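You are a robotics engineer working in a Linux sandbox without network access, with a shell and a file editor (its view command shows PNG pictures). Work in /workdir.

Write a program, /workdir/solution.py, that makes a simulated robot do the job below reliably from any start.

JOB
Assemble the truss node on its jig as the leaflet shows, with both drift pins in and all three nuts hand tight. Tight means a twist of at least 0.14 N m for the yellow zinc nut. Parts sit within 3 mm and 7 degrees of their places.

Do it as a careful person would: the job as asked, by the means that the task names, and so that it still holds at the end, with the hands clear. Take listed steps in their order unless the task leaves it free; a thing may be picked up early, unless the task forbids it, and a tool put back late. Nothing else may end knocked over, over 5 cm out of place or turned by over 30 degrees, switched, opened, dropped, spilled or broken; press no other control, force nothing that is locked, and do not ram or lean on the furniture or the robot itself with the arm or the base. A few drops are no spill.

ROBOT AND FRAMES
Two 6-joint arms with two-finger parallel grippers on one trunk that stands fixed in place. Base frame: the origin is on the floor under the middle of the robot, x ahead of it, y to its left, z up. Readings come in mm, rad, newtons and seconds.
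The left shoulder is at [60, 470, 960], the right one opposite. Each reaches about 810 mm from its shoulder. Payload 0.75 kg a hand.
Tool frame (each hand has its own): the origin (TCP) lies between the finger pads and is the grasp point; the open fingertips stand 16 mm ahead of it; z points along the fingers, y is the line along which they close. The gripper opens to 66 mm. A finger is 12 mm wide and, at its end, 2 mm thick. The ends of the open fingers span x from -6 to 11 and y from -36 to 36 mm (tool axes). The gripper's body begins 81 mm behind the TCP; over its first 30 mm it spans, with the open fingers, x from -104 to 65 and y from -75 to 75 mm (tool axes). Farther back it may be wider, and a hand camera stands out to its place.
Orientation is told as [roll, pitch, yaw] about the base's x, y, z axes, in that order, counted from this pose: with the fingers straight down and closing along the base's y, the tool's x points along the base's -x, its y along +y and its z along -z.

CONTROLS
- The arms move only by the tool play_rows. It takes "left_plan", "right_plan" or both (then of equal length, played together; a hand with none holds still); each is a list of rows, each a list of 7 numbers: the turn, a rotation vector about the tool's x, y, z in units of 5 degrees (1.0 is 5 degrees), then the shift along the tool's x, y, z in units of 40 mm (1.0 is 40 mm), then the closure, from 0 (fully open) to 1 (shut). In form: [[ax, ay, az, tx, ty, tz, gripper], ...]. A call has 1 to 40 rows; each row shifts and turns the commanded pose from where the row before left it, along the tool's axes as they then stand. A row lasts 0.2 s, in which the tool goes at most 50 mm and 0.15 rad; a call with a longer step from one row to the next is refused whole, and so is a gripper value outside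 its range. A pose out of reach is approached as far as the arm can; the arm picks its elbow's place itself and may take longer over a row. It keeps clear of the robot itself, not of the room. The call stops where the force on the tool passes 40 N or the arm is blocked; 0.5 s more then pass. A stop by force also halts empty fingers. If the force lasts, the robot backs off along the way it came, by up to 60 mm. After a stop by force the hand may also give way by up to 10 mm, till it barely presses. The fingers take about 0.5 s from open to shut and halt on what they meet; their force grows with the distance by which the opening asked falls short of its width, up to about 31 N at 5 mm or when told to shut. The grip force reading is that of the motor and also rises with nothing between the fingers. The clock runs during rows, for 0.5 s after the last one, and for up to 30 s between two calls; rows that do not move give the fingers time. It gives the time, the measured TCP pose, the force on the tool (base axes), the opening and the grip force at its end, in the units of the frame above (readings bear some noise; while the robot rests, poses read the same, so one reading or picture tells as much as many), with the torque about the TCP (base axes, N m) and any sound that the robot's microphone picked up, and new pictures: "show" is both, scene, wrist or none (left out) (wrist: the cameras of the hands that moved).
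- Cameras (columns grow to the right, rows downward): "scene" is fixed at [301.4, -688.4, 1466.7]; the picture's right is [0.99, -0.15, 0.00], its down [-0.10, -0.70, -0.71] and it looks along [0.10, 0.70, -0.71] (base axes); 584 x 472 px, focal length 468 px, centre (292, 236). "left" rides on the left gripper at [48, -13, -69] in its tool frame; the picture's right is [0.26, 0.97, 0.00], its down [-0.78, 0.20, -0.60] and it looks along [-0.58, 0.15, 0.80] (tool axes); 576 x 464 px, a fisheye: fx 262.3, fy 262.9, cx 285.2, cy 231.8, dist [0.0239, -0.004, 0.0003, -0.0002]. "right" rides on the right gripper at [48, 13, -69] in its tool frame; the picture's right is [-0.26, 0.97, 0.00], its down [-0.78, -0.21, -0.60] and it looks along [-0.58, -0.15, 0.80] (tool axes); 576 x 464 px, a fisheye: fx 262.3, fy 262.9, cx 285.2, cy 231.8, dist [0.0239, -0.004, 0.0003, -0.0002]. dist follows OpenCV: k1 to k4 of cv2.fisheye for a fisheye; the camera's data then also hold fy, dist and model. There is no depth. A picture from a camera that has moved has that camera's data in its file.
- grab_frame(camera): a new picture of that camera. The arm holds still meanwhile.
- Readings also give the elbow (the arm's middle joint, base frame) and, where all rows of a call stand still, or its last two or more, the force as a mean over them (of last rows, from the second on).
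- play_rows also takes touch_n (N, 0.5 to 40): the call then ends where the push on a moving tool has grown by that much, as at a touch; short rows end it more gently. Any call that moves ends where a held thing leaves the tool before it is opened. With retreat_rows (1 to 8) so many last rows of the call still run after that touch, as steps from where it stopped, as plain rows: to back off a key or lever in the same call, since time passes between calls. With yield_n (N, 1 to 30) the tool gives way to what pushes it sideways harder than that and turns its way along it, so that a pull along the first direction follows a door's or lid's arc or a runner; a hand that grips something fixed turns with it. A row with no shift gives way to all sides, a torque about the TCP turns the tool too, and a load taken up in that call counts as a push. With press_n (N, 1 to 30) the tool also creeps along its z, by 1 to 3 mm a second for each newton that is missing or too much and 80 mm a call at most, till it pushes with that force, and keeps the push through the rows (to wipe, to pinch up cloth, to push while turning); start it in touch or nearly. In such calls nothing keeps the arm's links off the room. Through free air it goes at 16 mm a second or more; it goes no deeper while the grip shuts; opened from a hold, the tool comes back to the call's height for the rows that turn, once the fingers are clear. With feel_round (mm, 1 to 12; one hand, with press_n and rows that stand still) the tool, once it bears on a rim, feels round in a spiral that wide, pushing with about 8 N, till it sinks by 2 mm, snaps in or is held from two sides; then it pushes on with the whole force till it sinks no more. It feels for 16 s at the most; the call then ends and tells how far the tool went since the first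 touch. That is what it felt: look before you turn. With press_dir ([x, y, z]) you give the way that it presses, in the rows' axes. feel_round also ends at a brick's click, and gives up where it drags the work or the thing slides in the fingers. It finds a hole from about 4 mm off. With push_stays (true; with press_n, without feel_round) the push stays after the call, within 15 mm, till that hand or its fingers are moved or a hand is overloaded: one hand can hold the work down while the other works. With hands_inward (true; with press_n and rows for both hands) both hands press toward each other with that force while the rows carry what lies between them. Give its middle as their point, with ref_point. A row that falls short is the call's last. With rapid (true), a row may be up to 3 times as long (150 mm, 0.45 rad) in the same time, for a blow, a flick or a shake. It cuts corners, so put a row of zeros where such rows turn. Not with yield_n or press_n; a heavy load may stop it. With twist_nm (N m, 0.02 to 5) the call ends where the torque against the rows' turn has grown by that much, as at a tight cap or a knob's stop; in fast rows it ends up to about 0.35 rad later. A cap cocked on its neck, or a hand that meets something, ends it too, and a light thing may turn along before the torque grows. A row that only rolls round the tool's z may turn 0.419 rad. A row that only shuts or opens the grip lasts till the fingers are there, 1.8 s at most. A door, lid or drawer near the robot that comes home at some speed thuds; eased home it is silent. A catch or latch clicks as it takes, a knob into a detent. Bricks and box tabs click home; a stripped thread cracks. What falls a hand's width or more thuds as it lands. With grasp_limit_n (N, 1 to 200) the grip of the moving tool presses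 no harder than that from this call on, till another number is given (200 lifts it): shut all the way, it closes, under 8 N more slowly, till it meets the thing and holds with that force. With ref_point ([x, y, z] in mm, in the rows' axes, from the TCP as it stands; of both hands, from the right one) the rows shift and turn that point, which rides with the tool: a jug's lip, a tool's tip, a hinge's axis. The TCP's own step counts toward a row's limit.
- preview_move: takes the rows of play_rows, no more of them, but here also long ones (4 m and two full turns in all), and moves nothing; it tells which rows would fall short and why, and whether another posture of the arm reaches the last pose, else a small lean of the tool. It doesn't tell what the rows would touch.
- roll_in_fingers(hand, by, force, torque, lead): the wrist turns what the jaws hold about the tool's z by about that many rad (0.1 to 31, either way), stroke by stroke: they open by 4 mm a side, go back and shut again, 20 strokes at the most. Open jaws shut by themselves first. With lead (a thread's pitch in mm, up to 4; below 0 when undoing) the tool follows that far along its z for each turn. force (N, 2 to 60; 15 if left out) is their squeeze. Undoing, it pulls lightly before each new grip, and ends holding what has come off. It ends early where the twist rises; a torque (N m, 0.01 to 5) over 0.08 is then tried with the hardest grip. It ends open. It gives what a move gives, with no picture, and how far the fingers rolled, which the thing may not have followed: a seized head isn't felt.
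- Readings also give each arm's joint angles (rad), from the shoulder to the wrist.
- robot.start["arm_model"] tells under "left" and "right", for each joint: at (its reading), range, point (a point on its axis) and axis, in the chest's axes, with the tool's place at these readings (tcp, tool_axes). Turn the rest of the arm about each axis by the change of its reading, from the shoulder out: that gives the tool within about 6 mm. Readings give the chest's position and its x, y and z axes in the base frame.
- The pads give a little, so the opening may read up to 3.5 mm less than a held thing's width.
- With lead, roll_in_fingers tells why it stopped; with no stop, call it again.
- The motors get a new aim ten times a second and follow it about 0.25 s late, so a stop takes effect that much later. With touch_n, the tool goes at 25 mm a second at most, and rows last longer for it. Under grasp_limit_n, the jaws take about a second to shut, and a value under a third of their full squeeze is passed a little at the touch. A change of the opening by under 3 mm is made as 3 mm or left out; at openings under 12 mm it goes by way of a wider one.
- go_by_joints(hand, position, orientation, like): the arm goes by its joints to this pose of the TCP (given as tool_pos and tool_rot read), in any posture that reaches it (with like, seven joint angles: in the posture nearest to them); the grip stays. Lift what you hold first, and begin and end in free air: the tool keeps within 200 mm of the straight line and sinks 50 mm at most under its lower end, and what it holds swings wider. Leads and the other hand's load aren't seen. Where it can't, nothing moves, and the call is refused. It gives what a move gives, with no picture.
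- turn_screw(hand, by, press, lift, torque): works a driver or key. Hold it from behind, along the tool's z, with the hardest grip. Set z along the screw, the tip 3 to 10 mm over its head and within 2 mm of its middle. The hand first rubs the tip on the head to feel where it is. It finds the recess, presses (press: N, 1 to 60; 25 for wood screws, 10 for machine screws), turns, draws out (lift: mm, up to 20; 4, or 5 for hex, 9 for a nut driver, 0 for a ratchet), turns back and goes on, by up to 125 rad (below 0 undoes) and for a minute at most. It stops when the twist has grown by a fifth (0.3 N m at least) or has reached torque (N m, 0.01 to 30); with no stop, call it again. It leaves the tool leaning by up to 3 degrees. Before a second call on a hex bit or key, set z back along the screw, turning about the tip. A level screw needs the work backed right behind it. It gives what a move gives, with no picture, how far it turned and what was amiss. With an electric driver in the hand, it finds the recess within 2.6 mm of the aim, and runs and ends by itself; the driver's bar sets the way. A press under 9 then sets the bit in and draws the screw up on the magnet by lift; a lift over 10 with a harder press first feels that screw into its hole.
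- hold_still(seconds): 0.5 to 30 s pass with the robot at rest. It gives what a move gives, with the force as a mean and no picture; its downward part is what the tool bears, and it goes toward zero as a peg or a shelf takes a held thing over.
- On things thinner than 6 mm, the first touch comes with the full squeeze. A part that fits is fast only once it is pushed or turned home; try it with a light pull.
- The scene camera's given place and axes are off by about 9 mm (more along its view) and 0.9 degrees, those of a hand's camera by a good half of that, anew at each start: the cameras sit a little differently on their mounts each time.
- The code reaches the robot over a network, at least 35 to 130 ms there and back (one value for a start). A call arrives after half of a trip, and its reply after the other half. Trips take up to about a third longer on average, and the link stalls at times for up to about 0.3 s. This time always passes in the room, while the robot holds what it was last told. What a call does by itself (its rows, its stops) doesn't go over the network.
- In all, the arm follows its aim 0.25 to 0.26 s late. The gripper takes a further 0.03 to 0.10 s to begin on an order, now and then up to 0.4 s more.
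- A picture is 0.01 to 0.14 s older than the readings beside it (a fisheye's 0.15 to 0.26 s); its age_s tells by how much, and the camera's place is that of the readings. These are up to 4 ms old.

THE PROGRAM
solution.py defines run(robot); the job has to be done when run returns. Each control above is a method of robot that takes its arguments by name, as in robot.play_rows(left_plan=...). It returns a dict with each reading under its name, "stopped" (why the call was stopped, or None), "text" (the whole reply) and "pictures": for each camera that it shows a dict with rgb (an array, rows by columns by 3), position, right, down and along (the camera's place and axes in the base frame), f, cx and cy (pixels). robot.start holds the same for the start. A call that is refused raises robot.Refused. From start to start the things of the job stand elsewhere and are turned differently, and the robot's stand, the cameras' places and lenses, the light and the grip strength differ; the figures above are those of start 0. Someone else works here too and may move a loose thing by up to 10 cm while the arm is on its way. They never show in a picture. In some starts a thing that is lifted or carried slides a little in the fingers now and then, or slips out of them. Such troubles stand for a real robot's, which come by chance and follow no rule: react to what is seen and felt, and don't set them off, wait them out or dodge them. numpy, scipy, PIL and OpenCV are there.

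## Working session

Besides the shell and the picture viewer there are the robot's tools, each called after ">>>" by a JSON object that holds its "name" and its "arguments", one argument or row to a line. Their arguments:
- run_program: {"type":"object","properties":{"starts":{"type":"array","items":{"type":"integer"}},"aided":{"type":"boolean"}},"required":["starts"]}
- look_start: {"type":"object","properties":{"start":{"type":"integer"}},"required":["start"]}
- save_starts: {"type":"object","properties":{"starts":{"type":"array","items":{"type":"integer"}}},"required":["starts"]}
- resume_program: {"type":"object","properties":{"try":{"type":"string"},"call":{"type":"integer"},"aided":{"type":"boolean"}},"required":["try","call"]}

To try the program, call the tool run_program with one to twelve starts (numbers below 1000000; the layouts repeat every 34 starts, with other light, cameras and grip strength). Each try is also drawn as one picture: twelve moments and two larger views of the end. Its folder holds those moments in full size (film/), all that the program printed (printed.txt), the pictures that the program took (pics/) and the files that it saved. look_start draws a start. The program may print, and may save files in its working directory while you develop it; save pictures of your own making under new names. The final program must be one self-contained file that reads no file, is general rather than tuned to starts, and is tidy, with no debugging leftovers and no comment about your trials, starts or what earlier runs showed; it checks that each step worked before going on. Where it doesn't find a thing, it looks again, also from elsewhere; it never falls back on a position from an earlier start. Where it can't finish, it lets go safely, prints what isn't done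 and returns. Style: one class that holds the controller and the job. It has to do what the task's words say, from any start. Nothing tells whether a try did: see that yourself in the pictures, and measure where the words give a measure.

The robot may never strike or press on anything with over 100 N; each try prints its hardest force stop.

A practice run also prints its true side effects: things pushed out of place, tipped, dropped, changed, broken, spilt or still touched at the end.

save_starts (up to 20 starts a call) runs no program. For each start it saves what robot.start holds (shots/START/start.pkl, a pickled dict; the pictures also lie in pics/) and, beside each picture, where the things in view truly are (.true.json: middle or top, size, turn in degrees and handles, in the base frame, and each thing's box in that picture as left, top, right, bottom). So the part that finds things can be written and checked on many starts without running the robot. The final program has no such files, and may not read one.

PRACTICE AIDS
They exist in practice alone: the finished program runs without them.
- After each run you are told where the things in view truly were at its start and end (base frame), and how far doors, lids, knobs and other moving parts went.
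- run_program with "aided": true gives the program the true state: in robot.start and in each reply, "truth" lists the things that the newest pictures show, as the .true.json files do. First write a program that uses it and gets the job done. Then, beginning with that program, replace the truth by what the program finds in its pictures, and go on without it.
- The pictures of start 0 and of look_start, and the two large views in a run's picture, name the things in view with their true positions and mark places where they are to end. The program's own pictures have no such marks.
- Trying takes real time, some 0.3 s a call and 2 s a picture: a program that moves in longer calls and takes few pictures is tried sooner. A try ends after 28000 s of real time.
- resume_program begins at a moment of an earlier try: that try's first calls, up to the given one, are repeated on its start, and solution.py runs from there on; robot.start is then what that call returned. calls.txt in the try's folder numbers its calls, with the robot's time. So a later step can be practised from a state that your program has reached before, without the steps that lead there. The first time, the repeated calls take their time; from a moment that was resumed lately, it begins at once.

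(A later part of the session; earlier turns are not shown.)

>>> {"name": "run_program", "arguments": {
  "starts": [131,129,132,35,36,37,38,39,43,46,47,50]
}}

```text
start 131: the program ran to its end; ended at 1067 s after 633 calls; force stops 0; side effects: none; picture: runs/033_start131/film.png
truly, at the start (base frame, mm): long flat brace middle [470.0, 423.0, 765.0], turned -109.0 degrees; short flat brace middle [551.0, 395.0, 765.0], turned -109.0 degrees; tube strut middle [604.0, 227.0, 757.0], turned -142.0 degrees; drift pin middle [578.0, -235.0, 792.0], turned -90.0 degrees; drift pin middle [578.0, -315.0, 792.0], turned -90.0 degrees; large washer middle [493.0, -216.0, 759.0], turned -90.0 degrees; large washer middle [493.0, -274.0, 759.0], turned -90.0 degrees; large washer middle [493.0, -332.0, 759.0], turned -90.0 degrees; yellow zinc nut middle [584.0, 15.0, 757.0], turned 38.0 degrees; yellow zinc nut middle [657.0, -129.0, 745.0], turned -1.0 degrees; yellow zinc nut middle [447.0, -128.0, 757.0], turned 121.0 degrees; fixings holder middle [496.0, -274.0, 760.0], turned -90.0 degrees; brace rest middle [551.0, 395.0, 750.0], turned -109.0 degrees; truss node leaflet middle [818.0, -42.0, 873.0], turned -91.0 degrees
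truly, at the end (base frame, mm): long flat brace middle [495.0, 359.0, 764.0], turned -110.0 degrees; short flat brace middle [551.0, 395.0, 765.0], turned -109.0 degrees; tube strut middle [496.0, 29.0, 780.0], turned -90.0 degrees; drift pin middle [578.0, -235.0, 792.0], turned -90.0 degrees; drift pin middle [578.0, -315.0, 792.0], turned -90.0 degrees; large washer middle [493.0, -216.0, 759.0], turned -90.0 degrees; large washer middle [493.0, -274.0, 759.0], turned -90.0 degrees; large washer middle [493.0, -332.0, 759.0], turned -90.0 degrees; yellow zinc nut middle [360.0, 180.0, 797.0], turned 90.0 degrees; yellow zinc nut middle [657.0, -129.0, 745.0], turned -1.0 degrees; yellow zinc nut middle [447.0, -128.0, 757.0], turned 121.0 degrees; brace rest middle [551.0, 395.0, 750.0], turned -109.0 degrees; fixings holder middle [496.0, -274.0, 760.0], turned -90.0 degrees
dragged nut
dragged nut
dragged nut
dragged nut
dragged nut
dragged nut
dragged nut
dragged nut
dragged nut
dragged nut
dragged nut
dragged nut
dragged nut
dragged nut
dragged nut
dragged nut
the left arm was stopped in row 6 (left hand): the held thing left the tool; the commanded pose is now the measured one
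dragged long brace
dragged long brace
dragged long brace
dragged long brace
no way was found to handle the long brace
dragged long brace
no way was found to handle the long brace
dragged long brace
dragged long brace
dragged long brace
dragged long brace
dragged long brace
dragged long brace
dragged long brace
dragged long brace
dragged long brace
dragged long brace
dragged long brace
dragged long brace
dragged long brace
dragged long brace
no way was found to handle the long brace
dragged long brace
dragged long brace
Not done: long brace, short brace, left drift pin, right drift pin, middle washer, left washer, right washer, middle nut, left nut, right nut

start 129: the program ran to its end; ended at 1596 s after 703 calls; force stops 3, the hardest at 48 N; side effects: none; picture: runs/033_start129/film.png
truly, at the start (base frame, mm): long flat brace middle [436.0, 438.0, 765.0], turned -88.0 degrees; short flat brace middle [521.0, 441.0, 765.0], turned -88.0 degrees; tube strut middle [696.0, 399.0, 759.0], turned 119.0 degrees; drift pin middle [528.0, -205.0, 792.0], turned -94.0 degrees; drift pin middle [522.0, -285.0, 792.0], turned -94.0 degrees; large washer middle [445.0, -181.0, 759.0], turned -94.0 degrees; large washer middle [440.0, -239.0, 759.0], turned -94.0 degrees; large washer middle [436.0, -296.0, 759.0], turned -94.0 degrees; yellow zinc nut middle [321.0, -114.0, 750.0], turned -86.0 degrees; yellow zinc nut middle [638.0, -270.0, 745.0], turned 177.0 degrees; yellow zinc nut middle [500.0, -379.0, 745.0], turned -127.0 degrees; fixings holder middle [443.0, -239.0, 760.0], turned -94.0 degrees
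truly, at the end (base frame, mm): long flat brace middle [473.0, 192.0, 780.0], turned 45.0 degrees; short flat brace middle [462.0, -22.0, 780.0], turned 136.0 degrees; tube strut middle [495.0, 79.0, 780.0], turned -90.0 degrees; drift pin middle [519.0, 239.0, 794.0], turned -146.0 degrees; drift pin middle [499.0, -57.0, 795.0], turned -66.0 degrees; large washer middle [435.0, 81.0, 785.0], turned -114.0 degrees; large washer middle [427.0, 146.0, 785.0], turned -84.0 degrees; large washer middle [427.0, 13.0, 785.0], turned -98.0 degrees; yellow zinc nut middle [427.0, 13.0, 792.0], turned 109.0 degrees; yellow zinc nut middle [435.0, 80.0, 792.0], turned 171.0 degrees; yellow zinc nut middle [427.0, 147.0, 792.0], turned -65.0 degrees; brace rest middle [521.0, 441.0, 750.0], turned -88.0 degrees; fixings holder middle [443.0, -239.0, 760.0], turned -94.0 degrees
twist 0.4
the nut isn't where it was
twist 0.43
dragged nut
the right arm was stopped (right hand): the force on the tool passed its limit at 40 N (the readings are from after the stop); the commanded pose is now the measured one
twist 0.03
twist 0.53
The truss node is assembled.

start 132: the program ran to its end; ended at 1309 s after 574 calls; force stops 0; side effects: none; picture: runs/033_start132/film.png
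truly, at the start (base frame, mm): long flat brace middle [328.0, 390.0, 765.0], turned -82.0 degrees; short flat brace middle [412.0, 402.0, 765.0], turned -82.0 degrees; tube strut middle [434.0, 250.0, 757.0], turned -87.0 degrees; drift pin middle [579.0, -266.0, 792.0], turned -87.0 degrees; drift pin middle [583.0, -346.0, 792.0], turned -87.0 degrees; large washer middle [494.0, -252.0, 759.0], turned -87.0 degrees; large washer middle [496.0, -310.0, 759.0], turned -87.0 degrees; large washer middle [499.0, -368.0, 759.0], turned -87.0 degrees; yellow zinc nut middle [663.0, -204.0, 745.0], turned 74.0 degrees; yellow zinc nut middle [549.0, -28.0, 757.0], turned -151.0 degrees; yellow zinc nut middle [300.0, -309.0, 745.0], turned 77.0 degrees; fixings holder middle [499.0, -310.0, 760.0], turned -87.0 degrees; brace rest middle [412.0, 402.0, 750.0], turned -82.0 degrees; truss node leaflet middle [751.0, 78.0, 873.0], turned -107.0 degrees
truly, at the end (base frame, mm): long flat brace middle [474.0, 143.0, 780.0], turned 45.0 degrees; short flat brace middle [462.0, -72.0, 780.0], turned -45.0 degrees; tube strut middle [496.0, 30.0, 780.0], turned -90.0 degrees; drift pin middle [519.0, 189.0, 795.0], turned 110.0 degrees; drift pin middle [498.0, -108.0, 794.0], turned -56.0 degrees; large washer middle [436.0, 31.0, 785.0], turned -100.0 degrees; large washer middle [427.0, 98.0, 785.0], turned -96.0 degrees; large washer middle [428.0, -36.0, 785.0], turned -114.0 degrees; yellow zinc nut middle [435.0, 30.0, 792.0], turned 88.0 degrees; yellow zinc nut middle [427.0, 97.0, 792.0], turned -74.0 degrees; yellow zinc nut middle [427.0, -37.0, 792.0], turned 4.0 degrees; brace rest middle [412.0, 402.0, 750.0], turned -82.0 degrees; fixings holder middle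 [499.0, -310.0, 760.0], turned -87.0 degrees
twist 0.52
twist 0.46
twist 0.49
The truss node is assembled.

start 35: the program ran to its end; ended at 1607 s after 736 calls; force stops 0; side effects: none; picture: runs/033_start35/film.png
truly, at the start (base frame, mm): long flat brace middle [394.0, 380.0, 765.0], turned -84.0 degrees; short flat brace middle [478.0, 389.0, 765.0], turned -84.0 degrees; tube strut middle [422.0, 248.0, 757.0], turned 89.0 degrees; drift pin middle [590.0, -222.0, 792.0], turned -90.0 degrees; drift pin middle [590.0, -302.0, 792.0], turned -90.0 degrees; large washer middle [505.0, -204.0, 759.0], turned -90.0 degrees; large washer middle [505.0, -262.0, 759.0], turned -90.0 degrees; large washer middle [505.0, -320.0, 759.0], turned -90.0 degrees; yellow zinc nut middle [576.0, -148.0, 757.0], turned 179.0 degrees; yellow zinc nut middle [334.0, -89.0, 745.0], turned 58.0 degrees; yellow zinc nut middle [381.0, -418.0, 745.0], turned 120.0 degrees; fixings holder middle [507.0, -262.0, 760.0], turned -90.0 degrees
truly, at the end (base frame, mm): long flat brace middle [524.0, 143.0, 780.0], turned -135.0 degrees; short flat brace middle [513.0, -72.0, 780.0], turned 135.0 degrees; tube strut middle [546.0, 29.0, 780.0], turned -90.0 degrees; drift pin middle [570.0, 189.0, 794.0], turned -145.0 degrees; drift pin middle [548.0, -108.0, 795.0], turned -76.0 degrees; large washer middle [486.0, 31.0, 785.0], turned -112.0 degrees; large washer middle [478.0, 97.0, 785.0], turned -89.0 degrees; large washer middle [477.0, -36.0, 785.0], turned -112.0 degrees; yellow zinc nut middle [477.0, 97.0, 792.0], turned -146.0 degrees; yellow zinc nut middle [485.0, 30.0, 792.0], turned 49.0 degrees; yellow zinc nut middle [477.0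, -37.0, 792.0], turned 92.0 degrees; brace rest middle [478.0, 389.0, 750.0], turned -84.0 degrees; fixings holder middle [507.0, -262.0, 760.0], turned -90.0 degrees
twist 0.4
twist 0.05
twist 0.46
twist 0.35
The truss node is assembled.

start 36: the program ran to its end; ended at 1729 s after 723 calls; force stops 0; side effects: none; picture: runs/033_start36/film.png
truly, at the start (base frame, mm): long flat brace middle [378.0, 401.0, 765.0], turned -90.0 degrees; short flat brace middle [463.0, 401.0, 765.0], turned -90.0 degrees; tube strut middle [655.0, 351.0, 757.0], turned 167.0 degrees; drift pin middle [568.0, -313.0, 792.0], turned -101.0 degrees; drift pin middle [553.0, -392.0, 792.0], turned -101.0 degrees; large washer middle [489.0, -279.0, 759.0], turned -101.0 degrees; large washer middle [477.0, -336.0, 759.0], turned -101.0 degrees; large washer middle [466.0, -393.0, 759.0], turned -101.0 degrees; yellow zinc nut middle [664.0, -159.0, 745.0], turned -176.0 degrees; yellow zinc nut middle [348.0, -120.0, 745.0], turned 65.0 degrees; yellow zinc nut middle [341.0, -186.0, 745.0], turned -150.0 degrees; brace rest middle [463.0, 401.0, 750.0], turned -90.0 degrees
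truly, at the end (base frame, mm): long flat brace middle [524.0, 143.0, 780.0], turned 45.0 degrees; short flat brace middle [514.0, -72.0, 780.0], turned -45.0 degrees; tube strut middle [546.0, 29.0, 780.0], turned -90.0 degrees; drift pin middle [570.0, 189.0, 795.0], turned 158.0 degrees; drift pin middle [549.0, -108.0, 795.0], turned -72.0 degrees; large washer middle [486.0, 31.0, 785.0], turned -112.0 degrees; large washer middle [477.0, 98.0, 785.0], turned -53.0 degrees; large washer middle [478.0, -37.0, 785.0], turned -114.0 degrees; yellow zinc nut middle [477.0, -37.0, 792.0], turned -161.0 degrees; yellow zinc nut middle [485.0, 30.0, 792.0], turned 111.0 degrees; yellow zinc nut middle [477.0, 97.0, 792.0], turned -93.0 degrees; brace rest middle [463.0, 401.0, 750.0], turned -90.0 degrees; fixings holder middle [480.0, -336.0, 760.0], turned -101.0 degrees
the left arm was stopped in row 7 (left hand): the held thing left the tool; the commanded pose is now the measured one
the left arm was stopped in row 7 (left hand): the held thing left the tool; the commanded pose is now the measured one
twist 0.39
twist 0.45
twist 0.39
The truss node is assembled.

start 37: the program ran to its end; ended at 1489 s after 634 calls; force stops 0; side effects: none; picture: runs/033_start37/film.png
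truly, at the start (base frame, mm): long flat brace middle [436.0, 447.0, 765.0], turned -100.0 degrees; short flat brace middle [520.0, 432.0, 765.0], turned -100.0 degrees; tube strut middle [645.0, 444.0, 765.0], turned 70.0 degrees; drift pin middle [557.0, -207.0, 792.0], turned -61.0 degrees; drift pin middle [596.0, -277.0, 792.0], turned -61.0 degrees; large washer middle [474.0, -232.0, 759.0], turned -61.0 degrees; large washer middle [502.0, -283.0, 759.0], turned -61.0 degrees; large washer middle [530.0, -334.0, 759.0], turned -61.0 degrees; yellow zinc nut middle [291.0, -310.0, 745.0], turned -39.0 degrees; yellow zinc nut middle [336.0, -277.0, 745.0], turned 60.0 degrees; yellow zinc nut middle [293.0, -259.0, 745.0], turned 152.0 degrees; brace rest middle [520.0, 432.0, 750.0], turned -100.0 degrees; fixings holder middle [504.0, -282.0, 760.0], turned -61.0 degrees; truss node leaflet middle [762.0, 66.0, 873.0], turned -91.0 degrees
truly, at the end (base frame, mm): long flat brace middle [473.0, 194.0, 780.0], turned -135.0 degrees; short flat brace middle [463.0, -22.0, 780.0], turned 135.0 degrees; tube strut middle [496.0, 79.0, 780.0], turned -90.0 degrees; drift pin middle [520.0, 239.0, 794.0], turned 146.0 degrees; drift pin middle [498.0, -58.0, 795.0], turned -46.0 degrees; large washer middle [435.0, 81.0, 785.0], turned -101.0 degrees; large washer middle [428.0, 147.0, 785.0], turned -23.0 degrees; large washer middle [428.0, 13.0, 785.0], turned -87.0 degrees; yellow zinc nut middle [427.0, 13.0, 792.0], turned 96.0 degrees; yellow zinc nut middle [435.0, 80.0, 792.0], turned 51.0 degrees; yellow zinc nut middle [427.0, 147.0, 792.0], turned 173.0 degrees; brace rest middle [520.0, 432.0, 750.0], turned -100.0 degrees; fixings holder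 middle [504.0, -282.0, 760.0], turned -61.0 degrees
the right arm was stopped in row 20 (right hand): the held thing left the tool; the commanded pose is now the measured one
twist 0.49
twist 0.45
twist 0.42
The truss node is assembled.

start 38: the program ran to its end; ended at 1571 s after 748 calls; force stops 0; side effects: none; picture: runs/033_start38/film.png
truly, at the start (base frame, mm): long flat brace middle [333.0, 400.0, 765.0], turned -80.0 degrees; short flat brace middle [417.0, 414.0, 765.0], turned -80.0 degrees; tube strut middle [612.0, 269.0, 757.0], turned -36.0 degrees; drift pin middle [616.0, -163.0, 792.0], turned -90.0 degrees; drift pin middle [616.0, -243.0, 792.0], turned -90.0 degrees; large washer middle [531.0, -145.0, 759.0], turned -90.0 degrees; large washer middle [531.0, -203.0, 759.0], turned -90.0 degrees; large washer middle [531.0, -261.0, 759.0], turned -90.0 degrees; yellow zinc nut middle [465.0, -186.0, 755.0], turned 28.0 degrees; yellow zinc nut middle [373.0, -378.0, 745.0], turned -167.0 degrees; yellow zinc nut middle [279.0, -24.0, 745.0], turned -162.0 degrees
truly, at the end (base frame, mm): long flat brace middle [474.0, 193.0, 780.0], turned 45.0 degrees; short flat brace middle [463.0, -23.0, 780.0], turned -45.0 degrees; tube strut middle [496.0, 80.0, 780.0], turned -89.0 degrees; drift pin middle [520.0, 239.0, 795.0], turned -54.0 degrees; drift pin middle [498.0, -58.0, 795.0], turned -74.0 degrees; large washer middle [435.0, 81.0, 785.0], turned -99.0 degrees; large washer middle [427.0, 148.0, 785.0], turned -67.0 degrees; large washer middle [427.0, 14.0, 785.0], turned -112.0 degrees; yellow zinc nut middle [427.0, 147.0, 792.0], turned 68.0 degrees; yellow zinc nut middle [427.0, 13.0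, 792.0], turned 98.0 degrees; yellow zinc nut middle [435.0, 80.0, 792.0], turned -107.0 degrees; brace rest middle [417.0, 414.0, 750.0], turned -80.0 degrees; fixings holder middle [534.0, -203.0, 760.0], turned -90.0 degrees
twist 0.33
twist 0.35
twist 0.31
The truss node is assembled.

start 39: the program ran to its end; ended at 1473 s after 690 calls; force stops 0; side effects: none; picture: runs/033_start39/film.png
truly, at the start (base frame, mm): long flat brace middle [356.0, 325.0, 765.0], turned -70.0 degrees; short flat brace middle [436.0, 354.0, 765.0], turned -70.0 degrees; tube strut middle [626.0, 288.0, 757.0], turned -163.0 degrees; drift pin middle [559.0, -327.0, 792.0], turned -101.0 degrees; drift pin middle [543.0, -405.0, 792.0], turned -101.0 degrees; large washer middle [479.0, -292.0, 759.0], turned -101.0 degrees; large washer middle [468.0, -349.0, 759.0], turned -101.0 degrees; large washer middle [456.0, -406.0, 759.0], turned -101.0 degrees; yellow zinc nut middle [527.0, -211.0, 757.0], turned 45.0 degrees; yellow zinc nut middle [718.0, -359.0, 745.0], turned -74.0 degrees; yellow zinc nut middle [512.0, -516.0, 745.0], turned -124.0 degrees; fixings holder middle [470.0, -350.0, 760.0], turned -101.0 degrees; brace rest middle [436.0, 354.0, 750.0], turned -70.0 degrees; truss node leaflet middle [763.0, -66.0, 873.0], turned -76.0 degrees
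truly, at the end (base frame, mm): long flat brace middle [473.0, 93.0, 780.0], turned 45.0 degrees; short flat brace middle [463.0, -122.0, 780.0], turned 135.0 degrees; tube strut middle [496.0, -19.0, 780.0], turned -90.0 degrees; drift pin middle [519.0, 139.0, 794.0], turned -137.0 degrees; drift pin middle [498.0, -158.0, 794.0], turned -74.0 degrees; large washer middle [436.0, -20.0, 785.0], turned -113.0 degrees; large washer middle [426.0, 47.0, 785.0], turned -114.0 degrees; large washer middle [427.0, -86.0, 785.0], turned -108.0 degrees; yellow zinc nut middle [427.0, -87.0, 792.0], turned 106.0 degrees; yellow zinc nut middle [427.0, 47.0, 792.0], turned -5.0 degrees; yellow zinc nut middle [435.0, -20.0, 792.0], turned -50.0 degrees; brace rest middle [436.0, 354.0, 750.0], turned -70.0 degrees; fixings holder middle [470.0, -350.0, 760.0], turned -102.0 degrees
the right arm was stopped in row 6 (right hand): the held thing left the tool; the commanded pose is now the measured one
twist 0.33
twist 0.41
dragged nut
twist 0.42
The truss node is assembled.

start 43: the program ran to its end; ended at 1539 s after 680 calls; force stops 0; side effects: none; picture: runs/033_start43/film.png
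truly, at the start (base frame, mm): long flat brace middle [448.0, 425.0, 765.0], turned -100.0 degrees; short flat brace middle [532.0, 411.0, 765.0], turned -100.0 degrees; tube strut middle [678.0, 418.0, 763.0], turned -116.0 degrees; drift pin middle [552.0, -193.0, 792.0], turned -90.0 degrees; drift pin middle [552.0, -273.0, 792.0], turned -90.0 degrees; large washer middle [467.0, -175.0, 759.0], turned -90.0 degrees; large washer middle [467.0, -233.0, 759.0], turned -90.0 degrees; large washer middle [467.0, -291.0, 759.0], turned -90.0 degrees; yellow zinc nut middle [736.0, -290.0, 745.0], turned 19.0 degrees; yellow zinc nut middle [293.0, 41.0, 745.0], turned -156.0 degrees; yellow zinc nut middle [441.0, -369.0, 745.0], turned 8.0 degrees
truly, at the end (base frame, mm): long flat brace middle [473.0, 193.0, 780.0], turned -135.0 degrees; short flat brace middle [463.0, -23.0, 780.0], turned 135.0 degrees; tube strut middle [495.0, 79.0, 780.0], turned -90.0 degrees; drift pin middle [519.0, 239.0, 794.0], turned 88.0 degrees; drift pin middle [498.0, -58.0, 794.0], turned -69.0 degrees; large washer middle [435.0, 81.0, 785.0], turned -98.0 degrees; large washer middle [427.0, 147.0, 785.0], turned -67.0 degrees; large washer middle [428.0, 13.0, 785.0], turned -114.0 degrees; yellow zinc nut middle [427.0, 13.0, 792.0], turned 43.0 degrees; yellow zinc nut middle [435.0, 80.0, 792.0], turned -171.0 degrees; yellow zinc nut middle [427.0, 147.0, 792.0], turned 94.0 degrees; brace rest middle [532.0, 411.0, 750.0], turned -100.0 degrees; fixings holder middle [469.0, -233.0, 760.0], turned -90.0 degrees
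twist 0.48
twist 0.5
no way was found to handle the nut
the fingers missed the nut
twist 0.35
The truss node is assembled.

start 46: the program ran to its end; ended at 1605 s after 758 calls; force stops 0; side effects: none; picture: runs/033_start46/film.png
truly, at the start (base frame, mm): long flat brace middle [468.0, 324.0, 765.0], turned -95.0 degrees; short flat brace middle [553.0, 317.0, 765.0], turned -95.0 degrees; tube strut middle [699.0, 339.0, 761.0], turned -31.0 degrees; drift pin middle [539.0, -322.0, 792.0], turned -92.0 degrees; drift pin middle [537.0, -402.0, 792.0], turned -92.0 degrees; large washer middle [455.0, -301.0, 759.0], turned -92.0 degrees; large washer middle [453.0, -359.0, 759.0], turned -92.0 degrees; large washer middle [452.0, -417.0, 759.0], turned -92.0 degrees; yellow zinc nut middle [342.0, -45.0, 745.0], turned -164.0 degrees; yellow zinc nut middle [560.0, -71.0, 757.0], turned -136.0 degrees; yellow zinc nut middle [753.0, -416.0, 745.0], turned 143.0 degrees; fixings holder middle [456.0, -359.0, 760.0], turned -92.0 degrees; brace rest middle [553.0, 317.0, 750.0], turned -95.0 degrees
truly, at the end (base frame, mm): long flat brace middle [523.0, 93.0, 780.0], turned -135.0 degrees; short flat brace middle [513.0, -122.0, 780.0], turned 134.0 degrees; tube strut middle [545.0, -21.0, 780.0], turned -90.0 degrees; drift pin middle [569.0, 139.0, 794.0], turned -162.0 degrees; drift pin middle [548.0, -158.0, 794.0], turned -72.0 degrees; large washer middle [486.0, -19.0, 785.0], turned -113.0 degrees; large washer middle [478.0, 48.0, 785.0], turned -114.0 degrees; large washer middle [478.0, -87.0, 785.0], turned -114.0 degrees; yellow zinc nut middle [485.0, -20.0, 792.0], turned -151.0 degrees; yellow zinc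 nut middle [477.0, 47.0, 792.0], turned -147.0 degrees; yellow zinc nut middle [477.0, -87.0, 792.0], turned -114.0 degrees; fixings holder middle [456.0, -359.0, 760.0], turned -92.0 degrees; brace rest middle [553.0, 317.0, 750.0], turned -95.0 degrees
twist 0.37
twist 0.03
twist 0.38
twist 0.46
The truss node is assembled.

start 47: the program ran to its end; ended at 1550 s after 652 calls; force stops 0; side effects: none; picture: runs/033_start47/film.png
truly, at the start (base frame, mm): long flat brace middle [328.0, 421.0, 765.0], turned -100.0 degrees; short flat brace middle [412.0, 406.0, 765.0], turned -100.0 degrees; tube strut middle [596.0, 442.0, 759.0], turned 55.0 degrees; drift pin middle [559.0, -185.0, 792.0], turned -91.0 degrees; drift pin middle [557.0, -265.0, 792.0], turned -91.0 degrees; large washer middle [475.0, -165.0, 759.0], turned -91.0 degrees; large washer middle [473.0, -223.0, 759.0], turned -91.0 degrees; large washer middle [472.0, -281.0, 759.0], turned -91.0 degrees; yellow zinc nut middle [606.0, -396.0, 745.0], turned -108.0 degrees; yellow zinc nut middle [347.0, -380.0, 745.0], turned 151.0 degrees; yellow zinc nut middle [291.0, -269.0, 745.0], turned -148.0 degrees; fixings holder middle [476.0, -223.0, 760.0], turned -91.0 degrees; brace rest middle [412.0, 406.0, 750.0], turned -100.0 degrees
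truly, at the end (base frame, mm): long flat brace middle [473.0, 193.0, 780.0], turned 44.0 degrees; short flat brace middle [463.0, -23.0, 780.0], turned -45.0 degrees; tube strut middle [496.0, 79.0, 780.0], turned -90.0 degrees; drift pin middle [520.0, 238.0, 795.0], turned 172.0 degrees; drift pin middle [498.0, -58.0, 795.0], turned -72.0 degrees; large washer middle [435.0, 81.0, 785.0], turned -98.0 degrees; large washer middle [426.0, 148.0, 785.0], turned 0.0 degrees; large washer middle [428.0, 13.0, 785.0], turned -114.0 degrees; yellow zinc nut middle [427.0, 147.0, 792.0], turned -11.0 degrees; yellow zinc nut middle [427.0, 13.0, 792.0], turned -86.0 degrees; yellow zinc nut middle [435.0, 80.0, 792.0], turned 168.0 degrees; brace rest middle [412.0, 406.0, 750.0], turned -100.0 degrees; fixings holder middle [476.0, -223.0, 760.0], turned -91.0 degrees
no way was found to handle the washer
twist 0.46
twist 0.31
twist 0.43
The truss node is assembled.

start 50: the program ran to its end; ended at 1558 s after 674 calls; force stops 0; side effects: none; picture: runs/033_start50/film.png
truly, at the start (base frame, mm): long flat brace middle [334.0, 379.0, 765.0], turned -77.0 degrees; short flat brace middle [417.0, 398.0, 765.0], turned -77.0 degrees; tube strut middle [578.0, 374.0, 757.0], turned -23.0 degrees; drift pin middle [586.0, -196.0, 792.0], turned -96.0 degrees; drift pin middle [578.0, -275.0, 792.0], turned -96.0 degrees; large washer middle [504.0, -169.0, 759.0], turned -96.0 degrees; large washer middle [498.0, -226.0, 759.0], turned -96.0 degrees; large washer middle [491.0, -284.0, 759.0], turned -96.0 degrees; yellow zinc nut middle [619.0, 130.0, 745.0], turned -170.0 degrees; yellow zinc nut middle [545.0, 8.0, 757.0], turned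 169.0 degrees; yellow zinc nut middle [330.0, -248.0, 745.0], turned 113.0 degrees; brace rest middle [417.0, 398.0, 750.0], turned -77.0 degrees; fixings holder middle [500.0, -227.0, 760.0], turned -96.0 degrees; truss node leaflet middle [804.0, 157.0, 873.0], turned -88.0 degrees
truly, at the end (base frame, mm): long flat brace middle [474.0, 193.0, 780.0], turned 45.0 degrees; short flat brace middle [463.0, -22.0, 780.0], turned -45.0 degrees; tube strut middle [496.0, 79.0, 780.0], turned -90.0 degrees; drift pin middle [520.0, 239.0, 795.0], turned -142.0 degrees; drift pin middle [498.0, -58.0, 795.0], turned -68.0 degrees; large washer middle [436.0, 80.0, 785.0], turned -97.0 degrees; large washer middle [428.0, 148.0, 785.0], turned -68.0 degrees; large washer middle [428.0, 13.0, 785.0], turned -99.0 degrees; yellow zinc nut middle [427.0, 13.0, 792.0], turned -75.0 degrees; yellow zinc nut middle [435.0, 80.0, 792.0], turned -168.0 degrees; yellow zinc nut middle [427.0, 147.0, 792.0], turned -172.0 degrees; brace rest middle [417.0, 398.0, 750.0], turned -77.0 degrees; fixings holder middle [500.0, -227.0, 760.0], turned -96.0 degrees
the fingers missed the nut
twist 0.39
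twist 0.37
dragged nut
twist 0.37
The truss node is assembled.
```

```bash
cd /workdir && cat show.py views.py | head -80; python show.py 033_start131 0 400 -q | grep -n "drag\|checkpoint\|parts" | cut -c1-200 | head -70
```

```text
from replay import *
def show(run, first=0, last=999):
    log=load(run); i=-1
    for e in log:
        if e['name']!='note': i+=1
        if not first<=i<=last: continue
        if e['name']=='note':
            w=e['what']
            if w=='jig': print(f"   jig v{e['view']} share {e['share']:.2f} n {e['count']:.0f} change {e['change'][:3]} {e['change'][3:]/DEGREE}")
            elif w=='held': print(f"   held {e['kind']} v{e['view']} share {e['share']:.2f} n {e['count']:.0f} change {e['change'][:3]} {e['change'][3:]/DEGREE} w {e['width']}")
            elif w=='inspect': print(f"   inspect {e['kind']} v{e['view']} share {e['share']:.2f} n {e['count']:.0f} change {e['change']} at {e['frame'][:3,3]} onjig {e['onjig'][:3,3]} yaw {heading(e['onjig'])/DEGREE:.1f} lean {lean(e['onjig'])/DEGREE:.1f}")
            elif w=='go' and '-q' in sys.argv: pass
            elif w=='go': print(f"   go {e['by']} miss {e['miss']} turn {e['turn']/DEGREE} z {e['z']:.1f}")
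            elif w=='plan': print(f"   plan {e['kind']} held {e['held']} {e['arm']} cost {e['cost']:.2f} -> {e['step']} {e['target'][:3,3]} toolz {e['tool'][:3,2]} took {e['took']:.1f}")
            elif w=='parts': print('   parts', [(k,f[:3,3].round().tolist(),round(s,2)) for k,f,s in e['parts']])
            elif w=='follow': pass
            elif w=='checkpoint': print('==',e['label'],'call',e['call'],'index',i)
            else: print('  ',w,{k:v for k,v in e.items() if k not in('name','what')})
        elif e['name']=='refused': print(i,'refused',e['e'][:200])
        elif e['name']!='start' and ('-v' in sys.argv or e['o'].get('stopped')):
            o=e['o']; h=next((h for h in('left','right') if h+'_plan' in e['k']),e['k'].get('hand'))
            if h: print(i,e['name'],'/'.join(e['stack'][-4:]),len(e['k'].get(h+'_plan',[])),'t',o['t'],h,o[h+'_tool_pos'],'w',o[h+'_width'],'F',o[h+'_contact_force'],o['stopped'] or '')
if __name__=='__main__':
    a=[x for x in sys.argv[1:] if x[0]!='-']; show(a[0],*map(int,a[1:]))
"""views.py RUN idx...: draws the notes' fits on these views -> tmp/o.png"""
from replay import *
KN={k.name:k for k in KINDS}
def views(run, idx, scale=1.0, crop=None, cols=2):
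    log=load(run); calls=[e for e in log if e['name']!='note']; ims=[]
    for i in idx:
        o=full(calls[i]['o']); cam=list(o['pictures'])[0]; v=make_view(o['pictures'][cam]); items=[]
        for e in log:
            if e['name']=='note' and e.get('view')==i:
                if e['what']=='jig' and not crop: items.append((JIG.shape,inverse(e['frame'])@e['jig'] if 0 else e['placed']))
                elif 'kind' in e: items.insert(0,(KN[e['kind']].shape,e['placed']))
        im=draw(v,items,scale,crop=crop if items else None,gamma=0.8); cv2.putText(im,str(i),(5,20),0,0.7,(255,255,255),2); ims.append(im)
    h=max(i.shape[0] for i in ims); w=max(i.shape[1] for i in ims)
    ims=[cv2.copyMakeBorder(i,0,h-i.shape[0],0,w-i.shape[1],0) for i in ims]
    while len(ims)%cols and len(ims)>cols: ims.append(ims[0]*0)
    cv2.imwrite('tmp/o.png',np.vstack([np.hstack(ims[k:k+cols]) for k in range(0,len(ims),cols)]))
if __name__=='__main__':
    opt=dict(a[1:].split('=') for a in sys.argv if a[0]=='-'); a=[x for x in sys.argv[1:] if x[0]!='-']
    views(a[0],[int(x) for x in a[1:]],float(opt.get('s',1)),int(opt.get('crop',0)) or None,int(opt.get('c',2)))
2:   parts [('long brace', [473.0, 422.0, 766.0], np.float32(0.88)), ('short brace', [553.0, 394.0, 767.0], np.float32(0.85)), ('washer', [496.0, -335.0, 758.0], np.float32(0.72)), ('washer', [496.0, 
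3:   drag {'kind': 'nut', 'arm': 'left', 'cost': np.float64(4.15), 'pull': array([18., 18.,  0.]), 'toolz': array([ 0.41, -0.41, -0.82]), 'took': 0.4}
9:   parts [('long brace', [473.0, 422.0, 766.0], np.float32(0.88)), ('short brace', [553.0, 394.0, 767.0], np.float32(0.85)), ('washer', [496.0, -335.0, 758.0], np.float32(0.72)), ('washer', [496.0, 
10:   drag {'kind': 'nut', 'arm': 'left', 'cost': np.float64(8.14), 'pull': array([24., 10.,  0.]), 'toolz': array([ 0.45, -0.45, -0.77]), 'took': 0.4}
16:   parts [('long brace', [473.0, 422.0, 766.0], np.float32(0.88)), ('short brace', [553.0, 394.0, 767.0], np.float32(0.85)), ('washer', [496.0, -335.0, 758.0], np.float32(0.72)), ('washer', [496.0,
17:   drag {'kind': 'nut', 'arm': 'left', 'cost': np.float64(9.51), 'pull': array([24., 10.,  0.]), 'toolz': array([ 0.45, -0.45, -0.77]), 'took': 0.4}
23:   parts [('long brace', [473.0, 422.0, 766.0], np.float32(0.88)), ('short brace', [553.0, 394.0, 767.0], np.float32(0.85)), ('washer', [496.0, -335.0, 758.0], np.float32(0.72)), ('washer', [496.0,
24:   drag {'kind': 'nut', 'arm': 'left', 'cost': np.float64(8.79), 'pull': array([24., 10.,  0.]), 'toolz': array([ 0.45, -0.45, -0.77]), 'took': 0.4}
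30:   parts [('long brace', [473.0, 422.0, 766.0], np.float32(0.88)), ('short brace', [553.0, 394.0, 767.0], np.float32(0.85)), ('washer', [496.0, -335.0, 758.0], np.float32(0.72)), ('washer', [496.0,
31:   drag {'kind': 'nut', 'arm': 'left', 'cost': np.float64(8.55), 'pull': array([24., 10.,  0.]), 'toolz': array([ 0.45, -0.45, -0.77]), 'took': 0.3}
37:   parts [('long brace', [473.0, 422.0, 766.0], np.float32(0.88)), ('short brace', [553.0, 394.0, 767.0], np.float32(0.85)), ('washer', [496.0, -335.0, 758.0], np.float32(0.72)), ('washer', [496.0,
38:   drag {'kind': 'nut', 'arm': 'left', 'cost': np.float64(8.65), 'pull': array([24., 10.,  0.]), 'toolz': array([ 0.45, -0.45, -0.77]), 'took': 0.4}
44:   parts [('long brace', [473.0, 422.0, 766.0], np.float32(0.88)), ('short brace', [553.0, 394.0, 767.0], np.float32(0.85)), ('washer', [496.0, -335.0, 758.0], np.float32(0.72)), ('washer', [496.0,
45:   drag {'kind': 'nut', 'arm': 'left', 'cost': np.float64(8.88), 'pull': array([24., 10.,  0.]), 'toolz': array([ 0.45, -0.45, -0.77]), 'took': 0.4}
51:   parts [('long brace', [473.0, 422.0, 766.0], np.float32(0.88)), ('short brace', [553.0, 394.0, 767.0], np.float32(0.85)), ('washer', [496.0, -335.0, 758.0], np.float32(0.72)), ('washer', [496.0,
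52:   drag {'kind': 'nut', 'arm': 'left', 'cost': np.float64(8.53), 'pull': array([24., 10.,  0.]), 'toolz': array([ 0.45, -0.45, -0.77]), 'took': 0.4}
58:   parts [('long brace', [473.0, 422.0, 766.0], np.float32(0.88)), ('short brace', [554.0, 394.0, 767.0], np.float32(0.85)), ('washer', [496.0, -335.0, 758.0], np.float32(0.72)), ('washer', [496.0,
59:   drag {'kind': 'nut', 'arm': 'left', 'cost': np.float64(8.41), 'pull': array([24., 10.,  0.]), 'toolz': array([ 0.45, -0.45, -0.77]), 'took': 0.4}
65:   parts [('long brace', [473.0, 422.0, 766.0], np.float32(0.88)), ('short brace', [554.0, 394.0, 767.0], np.float32(0.85)), ('washer', [496.0, -335.0, 758.0], np.float32(0.72)), ('washer', [496.0,
66:   drag {'kind': 'nut', 'arm': 'left', 'cost': np.float64(8.79), 'pull': array([24., 10.,  0.]), 'toolz': array([ 0.45, -0.45, -0.77]), 'took': 0.4}
72:   parts [('long brace', [473.0, 422.0, 766.0], np.float32(0.88)), ('short brace', [554.0, 394.0, 767.0], np.float32(0.85)), ('washer', [496.0, -335.0, 758.0], np.float32(0.72)), ('washer', [496.0,
73:   drag {'kind': 'nut', 'arm': 'left', 'cost': np.float64(8.69), 'pull': array([24., 10.,  0.]), 'toolz': array([ 0.45, -0.45, -0.77]), 'took': 0.3}
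79:   parts [('long brace', [473.0, 422.0, 766.0], np.float32(0.88)), ('short brace', [554.0, 394.0, 767.0], np.float32(0.85)), ('washer', [496.0, -335.0, 758.0], np.float32(0.72)), ('washer', [496.0,
80:   drag {'kind': 'nut', 'arm': 'left', 'cost': np.float64(8.56), 'pull': array([24., 10.,  0.]), 'toolz': array([ 0.45, -0.45, -0.77]), 'took': 0.4}
86:   parts [('long brace', [473.0, 422.0, 766.0], np.float32(0.88)), ('short brace', [554.0, 394.0, 767.0], np.float32(0.85)), ('washer', [496.0, -335.0, 758.0], np.float32(0.72)), ('washer', [496.0,
87:   drag {'kind': 'nut', 'arm': 'left', 'cost': np.float64(8.78), 'pull': array([24., 10.,  0.]), 'toolz': array([ 0.45, -0.45, -0.77]), 'took': 0.5}
93:   parts [('long brace', [473.0, 422.0, 766.0], np.float32(0.88)), ('short brace', [554.0, 394.0, 767.0], np.float32(0.85)), ('washer', [496.0, -335.0, 758.0], np.float32(0.72)), ('washer', [496.0,
94:   drag {'kind': 'nut', 'arm': 'left', 'cost': np.float64(8.0), 'pull': array([24., 10.,  0.]), 'toolz': array([ 0.45, -0.45, -0.77]), 'took': 0.4}
100:   parts [('long brace', [473.0, 422.0, 766.0], np.float32(0.88)), ('short brace', [554.0, 394.0, 767.0], np.float32(0.85)), ('washer', [496.0, -335.0, 758.0], np.float32(0.72)), ('washer', [496.0
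101:   drag {'kind': 'nut', 'arm': 'left', 'cost': np.float64(8.01), 'pull': array([24., 10.,  0.]), 'toolz': array([ 0.45, -0.45, -0.77]), 'took': 0.4}
107:   parts [('long brace', [473.0, 422.0, 766.0], np.float32(0.88)), ('short brace', [554.0, 394.0, 767.0], np.float32(0.85)), ('washer', [496.0, -335.0, 758.0], np.float32(0.72)), ('washer', [496.0
108:   drag {'kind': 'nut', 'arm': 'left', 'cost': np.float64(9.18), 'pull': array([24., 10.,  0.]), 'toolz': array([ 0.61, -0.35, -0.71]), 'took': 0.4}
114:   parts [('long brace', [473.0, 422.0, 766.0], np.float32(0.88)), ('short brace', [554.0, 394.0, 767.0], np.float32(0.85)), ('washer', [496.0, -335.0, 758.0], np.float32(0.72)), ('washer', [496.0
115:   drag {'kind': 'nut', 'arm': 'left', 'cost': np.float64(7.99), 'pull': array([-10.,  24.,   0.]), 'toolz': array([ 0.61, -0.35, -0.71]), 'took': 0.2}
155:   parts [('short brace', [554.0, 394.0, 767.0], np.float32(0.85)), ('washer', [496.0, -335.0, 758.0], np.float32(0.72)), ('washer', [496.0, -277.0, 759.0], np.float32(0.7)), ('washer', [496.0, -2
156:   drag {'kind': 'long brace', 'arm': 'left', 'cost': np.float64(0.05), 'pull': array([-24., -10.,   0.]), 'toolz': array([ 0., -0., -1.]), 'took': 1.3}
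162:   parts [('short brace', [554.0, 394.0, 767.0], np.float32(0.85)), ('washer', [496.0, -335.0, 758.0], np.float32(0.72)), ('washer', [496.0, -277.0, 759.0], np.float32(0.7)), ('washer', [496.0, -2
163:   drag {'kind': 'long brace', 'arm': 'left', 'cost': np.float64(0.05), 'pull': array([-24., -10.,   0.]), 'toolz': array([ 0., -0., -1.]), 'took': 1.2}
169:   parts [('short brace', [554.0, 394.0, 767.0], np.float32(0.85)), ('washer', [496.0, -335.0, 758.0], np.float32(0.72)), ('washer', [496.0, -277.0, 759.0], np.float32(0.7)), ('washer', [496.0, -2
170:   drag {'kind': 'long brace', 'arm': 'left', 'cost': np.float64(0.05), 'pull': array([-24., -10.,   0.]), 'toolz': array([ 0., -0., -1.]), 'took': 1.3}
176:   parts [('short brace', [554.0, 394.0, 767.0], np.float32(0.85)), ('washer', [496.0, -335.0, 758.0], np.float32(0.72)), ('washer', [496.0, -277.0, 759.0], np.float32(0.7)), ('washer', [496.0, -2
177:   drag {'kind': 'long brace', 'arm': 'left', 'cost': np.float64(0.09), 'pull': array([-24., -10.,   0.]), 'toolz': array([ 0., -0., -1.]), 'took': 0.9}
183:   parts [('short brace', [554.0, 394.0, 767.0], np.float32(0.85)), ('washer', [496.0, -335.0, 758.0], np.float32(0.72)), ('washer', [496.0, -277.0, 759.0], np.float32(0.7)), ('washer', [496.0, -2
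184:   drag {'kind': 'long brace', 'arm': 'left', 'cost': np.float64(inf), 'pull': array([26.,  0.,  0.]), 'toolz': array([ 0.87,  0.  , -0.5 ]), 'took': 1.1}
190:   parts [('short brace', [554.0, 394.0, 767.0], np.float32(0.85)), ('washer', [496.0, -335.0, 758.0], np.float32(0.72)), ('washer', [496.0, -277.0, 759.0], np.float32(0.7)), ('washer', [496.0, -2
191:   drag {'kind': 'long brace', 'arm': 'left', 'cost': np.float64(0.07), 'pull': array([-24., -10.,   0.]), 'toolz': array([ 0., -0., -1.]), 'took': 1.3}
```

View /workdir/runs/033_start131/film.png

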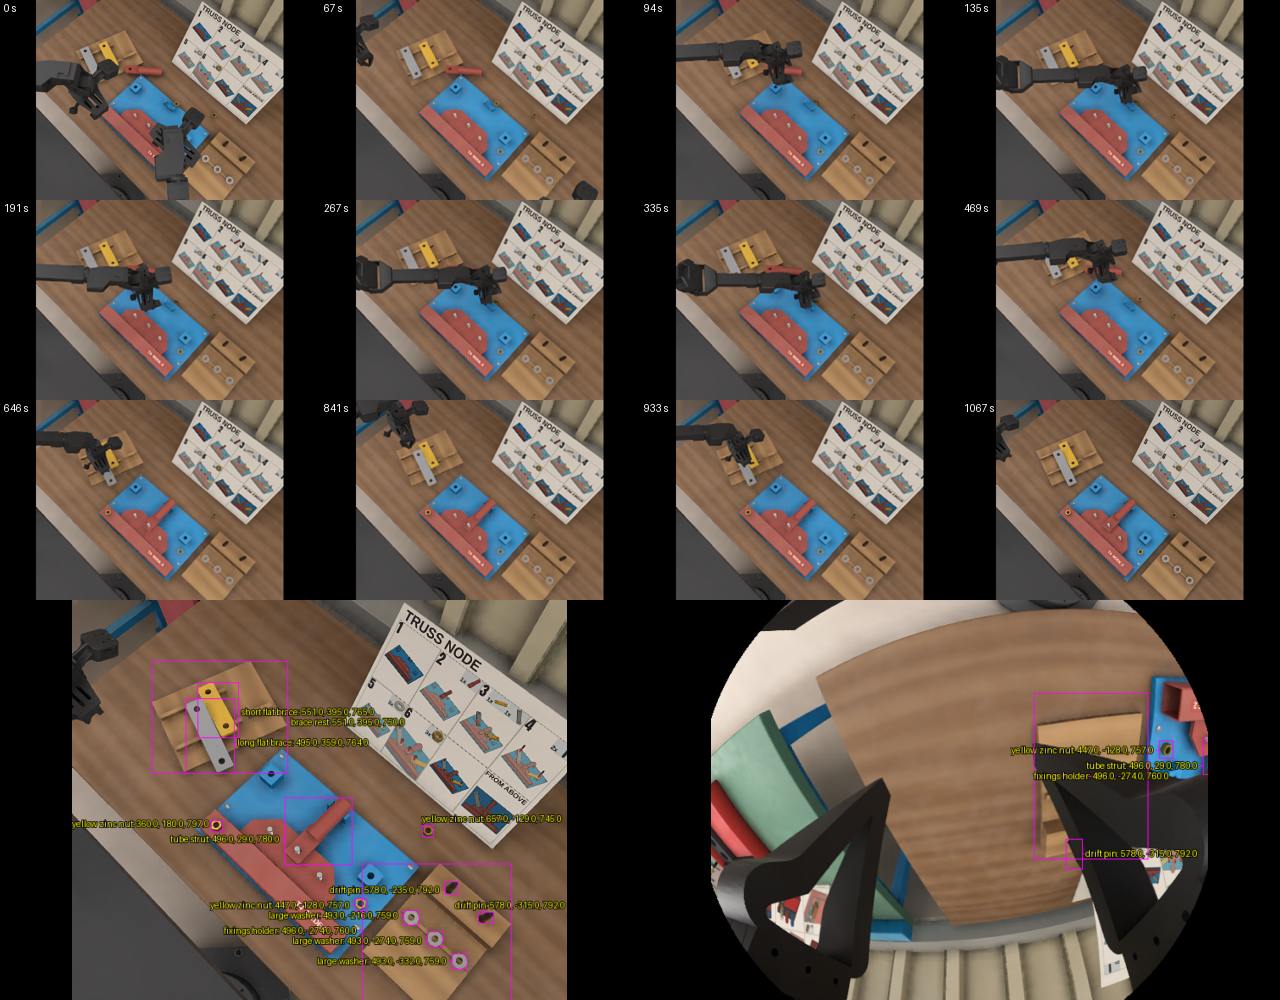

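```bash
cd /workdir && python show.py 033_start131 14 62 -v | grep -v "parts\|jig v" | cut -c1-190 | head -70
```

```text
15 go_by_joints park/travel/set_aim/jump 0 t 20.9 left [383.3, 385.5, 949.4] w 65.9 F [4.2, -0.9, 1.2] 
16 play_rows travel/follow/follow/play 7 t 22.9 left [329.4, 449.3, 949.4] w 65.9 F [4.5, -0.8, 1.3] 
17 go_by_joints look_round/travel/set_aim/jump 0 t 23.7 right [327.8, -449.6, 945.5] w 65.9 F [0.5, 0.5, -0.4] 
18 play_rows travel/follow/follow/play 15 t 27.3 right [309.2, -102.4, 970.2] w 65.9 F [-2.4, -5.0, -1.4] 
20 go_by_joints look_round/travel/set_aim/jump 0 t 28.3 right [309.0, -102.0, 970.3] w 65.9 F [-2.3, -5.0, -0.8] 
21 play_rows travel/follow/follow/play 11 t 31.1 right [479.1, -102.0, 969.2] w 65.9 F [3.3, 3.1, 1.7] 
23 go_by_joints look_round/travel/set_aim/jump 0 t 32.0 right [479.1, -102.0, 969.0] w 65.9 F [2.8, 2.6, 3.3] 
24 play_rows travel/follow/follow/play 12 t 35.1 right [559.1, -364.1, 970.3] w 65.9 F [10.4, 2.1, 0.4] 
26 go_by_joints look_round/travel/set_aim/jump 0 t 36.0 right [559.0, -364.1, 970.8] w 65.9 F [8.5, 2.1, 1.0] 
27 play_rows travel/follow/follow/play 12 t 39.0 right [368.8, -381.7, 969.8] w 65.9 F [3.8, 1.8, -0.9] 
   drag {'kind': 'nut', 'arm': 'left', 'cost': np.float64(4.15), 'pull': array([18., 18.,  0.]), 'toolz': array([ 0.41, -0.41, -0.82]), 'took': 0.4}
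29 go_by_joints park/travel/set_aim/jump 0 t 67.0 right [367.5, -381.7, 970.2] w 65.9 F [1.3, 0.3, 0.0] 
30 play_rows travel/follow/follow/play 7 t 69.0 right [327.2, -444.4, 951.0] w 65.9 F [4.6, 0.9, 0.1] 
31 go_by_joints hover/travel/set_aim/jump 0 t 69.8 left [327.8, 450.2, 949.7] w 65.9 F [0.7, 0.1, 0.0] 
32 play_rows travel/follow/follow/play 21 t 74.6 left [580.9, 15.1, 819.4] w 65.9 F [-8.2, 7.0, 2.4] 
   inspect nut v33 share 0.80 n 71 change [-0.41  0.93  0.58] at [586.55  14.16 757.22] onjig [223.87 -14.21  17.19] yaw -109.4 lean 0.1
34 play_rows go/follow/follow/play 6 t 77.1 left [581.1, 17.5, 798.8] w 0.0 F [0.9, 0.2, 2.1] 
   go close_in miss [-0.94  0.84 -1.99] turn [0.04 0.24 0.14] z 803.9
35 go_by_joints go/follow/follow/jump 0 t 77.9 left [582.3, 17.1, 787.6] w 0.0 F [-8.1, 7.5, 2.0] 
   go settle miss [ 0.3   0.5  -1.17] turn [-0.05  0.08 -0.11] z 791.9
36 play_rows free_up/follow/follow/play 15 t 81.5 left [600.3, 35.3, 770.9] w 0.0 F [-9.8, 6.5, 2.7] 
37 play_rows go/follow/follow/play 8 t 83.8 left [601.3, 34.9, 822.9] w 0.0 F [2.3, -2.6, -3.8] 
   go lift miss [ 0.88 -0.66  7.11] turn [-0.05 -0.56  0.02] z 819.1
== tube strut call 37 index 37
38 go_by_joints look_near/travel/set_aim/jump 0 t 84.6 left [602.6, 33.6, 828.8] w 0.0 F [-1.1, 0.8, -2.5] 
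39 play_rows travel/follow/follow/play 9 t 87.0 left [497.3, 56.2, 922.8] w 65.6 F [6.9, -5.6, -1.0] 
41 go_by_joints look_near/travel/set_aim/jump 0 t 88.0 left [497.1, 56.2, 922.9] w 65.6 F [5.4, -6.1, -1.8] 
42 play_rows travel/follow/follow/play 7 t 90.0 left [560.0, 133.1, 922.2] w 65.6 F [-5.7, 4.4, -0.6] 
   drag {'kind': 'nut', 'arm': 'left', 'cost': np.float64(8.14), 'pull': array([24., 10.,  0.]), 'toolz': array([ 0.45, -0.45, -0.77]), 'took': 0.4}
44 go_by_joints hover/travel/set_aim/jump 0 t 94.3 left [560.4, 132.7, 922.6] w 65.6 F [-5.7, 4.0, -0.8] 
45 play_rows travel/follow/follow/play 9 t 96.7 left [588.4, 22.2, 823.6] w 65.6 F [-6.2, 5.2, 2.0] 
   inspect nut v46 share 1.00 n 62 change [ 1.36 -0.78 -1.55] at [595.66  18.57 750.97] onjig [232.94  -9.72  10.93] yaw -90.6 lean 50.0
47 play_rows go/follow/follow/play 7 t 99.5 left [591.2, 21.2, 802.4] w 0.0 F [-4.5, 4.3, 1.9] 
   go close_in miss [ 1.51 -0.68  2.49] turn [-0.08 -0.52  0.09] z 803.1
48 go_by_joints go/follow/follow/jump 0 t 100.4 left [591.0, 21.3, 790.3] w 0.0 F [-5.6, 3.7, 1.8] 
   go settle miss [ 1.36 -0.49  2.38] turn [-0.1  -0.44 -0.16] z 791.1
49 play_rows go/follow/follow/play 4 t 101.8 left [589.9, 22.9, 798.9] w 0.0 F [9.3, -7.3, -3.9] 
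   go settle miss [0.12 1.13 0.9 ] turn [-0.11 -0.02  0.16] z 801.1
50 go_by_joints go/follow/follow/jump 0 t 102.7 left [590.4, 21.9, 788.1] w 0.0 F [-8.0, 6.1, 1.1] 
   go settle miss [0.64 0.12 0.09] turn [0.13 0.02 0.05] z 791.1
51 play_rows free_up/follow/follow/play 15 t 106.3 left [613.7, 31.9, 770.1] w 0.0 F [-9.5, 6.9, 1.3] 
52 play_rows go/follow/follow/play 8 t 108.5 left [614.6, 33.7, 820.3] w 0.0 F [8.0, -5.7, -2.6] 
   go lift miss [0.87 1.52 5.16] turn [-0.25 -0.18  0.28] z 818.3
== tube strut call 52 index 52
53 go_by_joints look_near/travel/set_aim/jump 0 t 109.4 left [614.9, 33.3, 821.7] w 0.0 F [-0.6, 0.0, -3.1] 
54 play_rows travel/follow/follow/play 9 t 111.8 left [511.7, 51.2, 921.6] w 65.9 F [6.5, -5.7, -1.8] 
56 go_by_joints look_near/travel/set_aim/jump 0 t 112.8 left [510.9, 51.8, 921.4] w 65.9 F [4.5, -4.2, -0.9] 
57 play_rows travel/follow/follow/play 7 t 114.8 left [573.1, 129.0, 922.4] w 65.9 F [-6.0, 3.9, -0.4] 
   drag {'kind': 'nut', 'arm': 'left', 'cost': np.float64(9.51), 'pull': array([24., 10.,  0.]), 'toolz': array([ 0.45, -0.45, -0.77]), 'took': 0.4}
59 go_by_joints hover/travel/set_aim/jump 0 t 120.0 left [573.7, 128.6, 923.1] w 65.9 F [-6.7, 4.6, -1.3] 
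60 play_rows travel/follow/follow/play 9 t 122.4 left [590.1, 20.0, 821.4] w 65.9 F [-7.8, 4.8, 1.6] 
   inspect nut v61 share 0.90 n 45 change [0.47 0.38 0.38] at [596.27  17.35 749.03] onjig [233.55 -10.92   8.99] yaw -90.7 lean 52.4
62 play_rows go/follow/follow/play 7 t 125.1 left [592.1, 20.5, 799.0] w 0.0 F [-8.3, 4.6, 2.4] 
   go close_in miss [ 1.44 -0.21  0.59] turn [-0.04 -0.07  0.08] z 801.2
```

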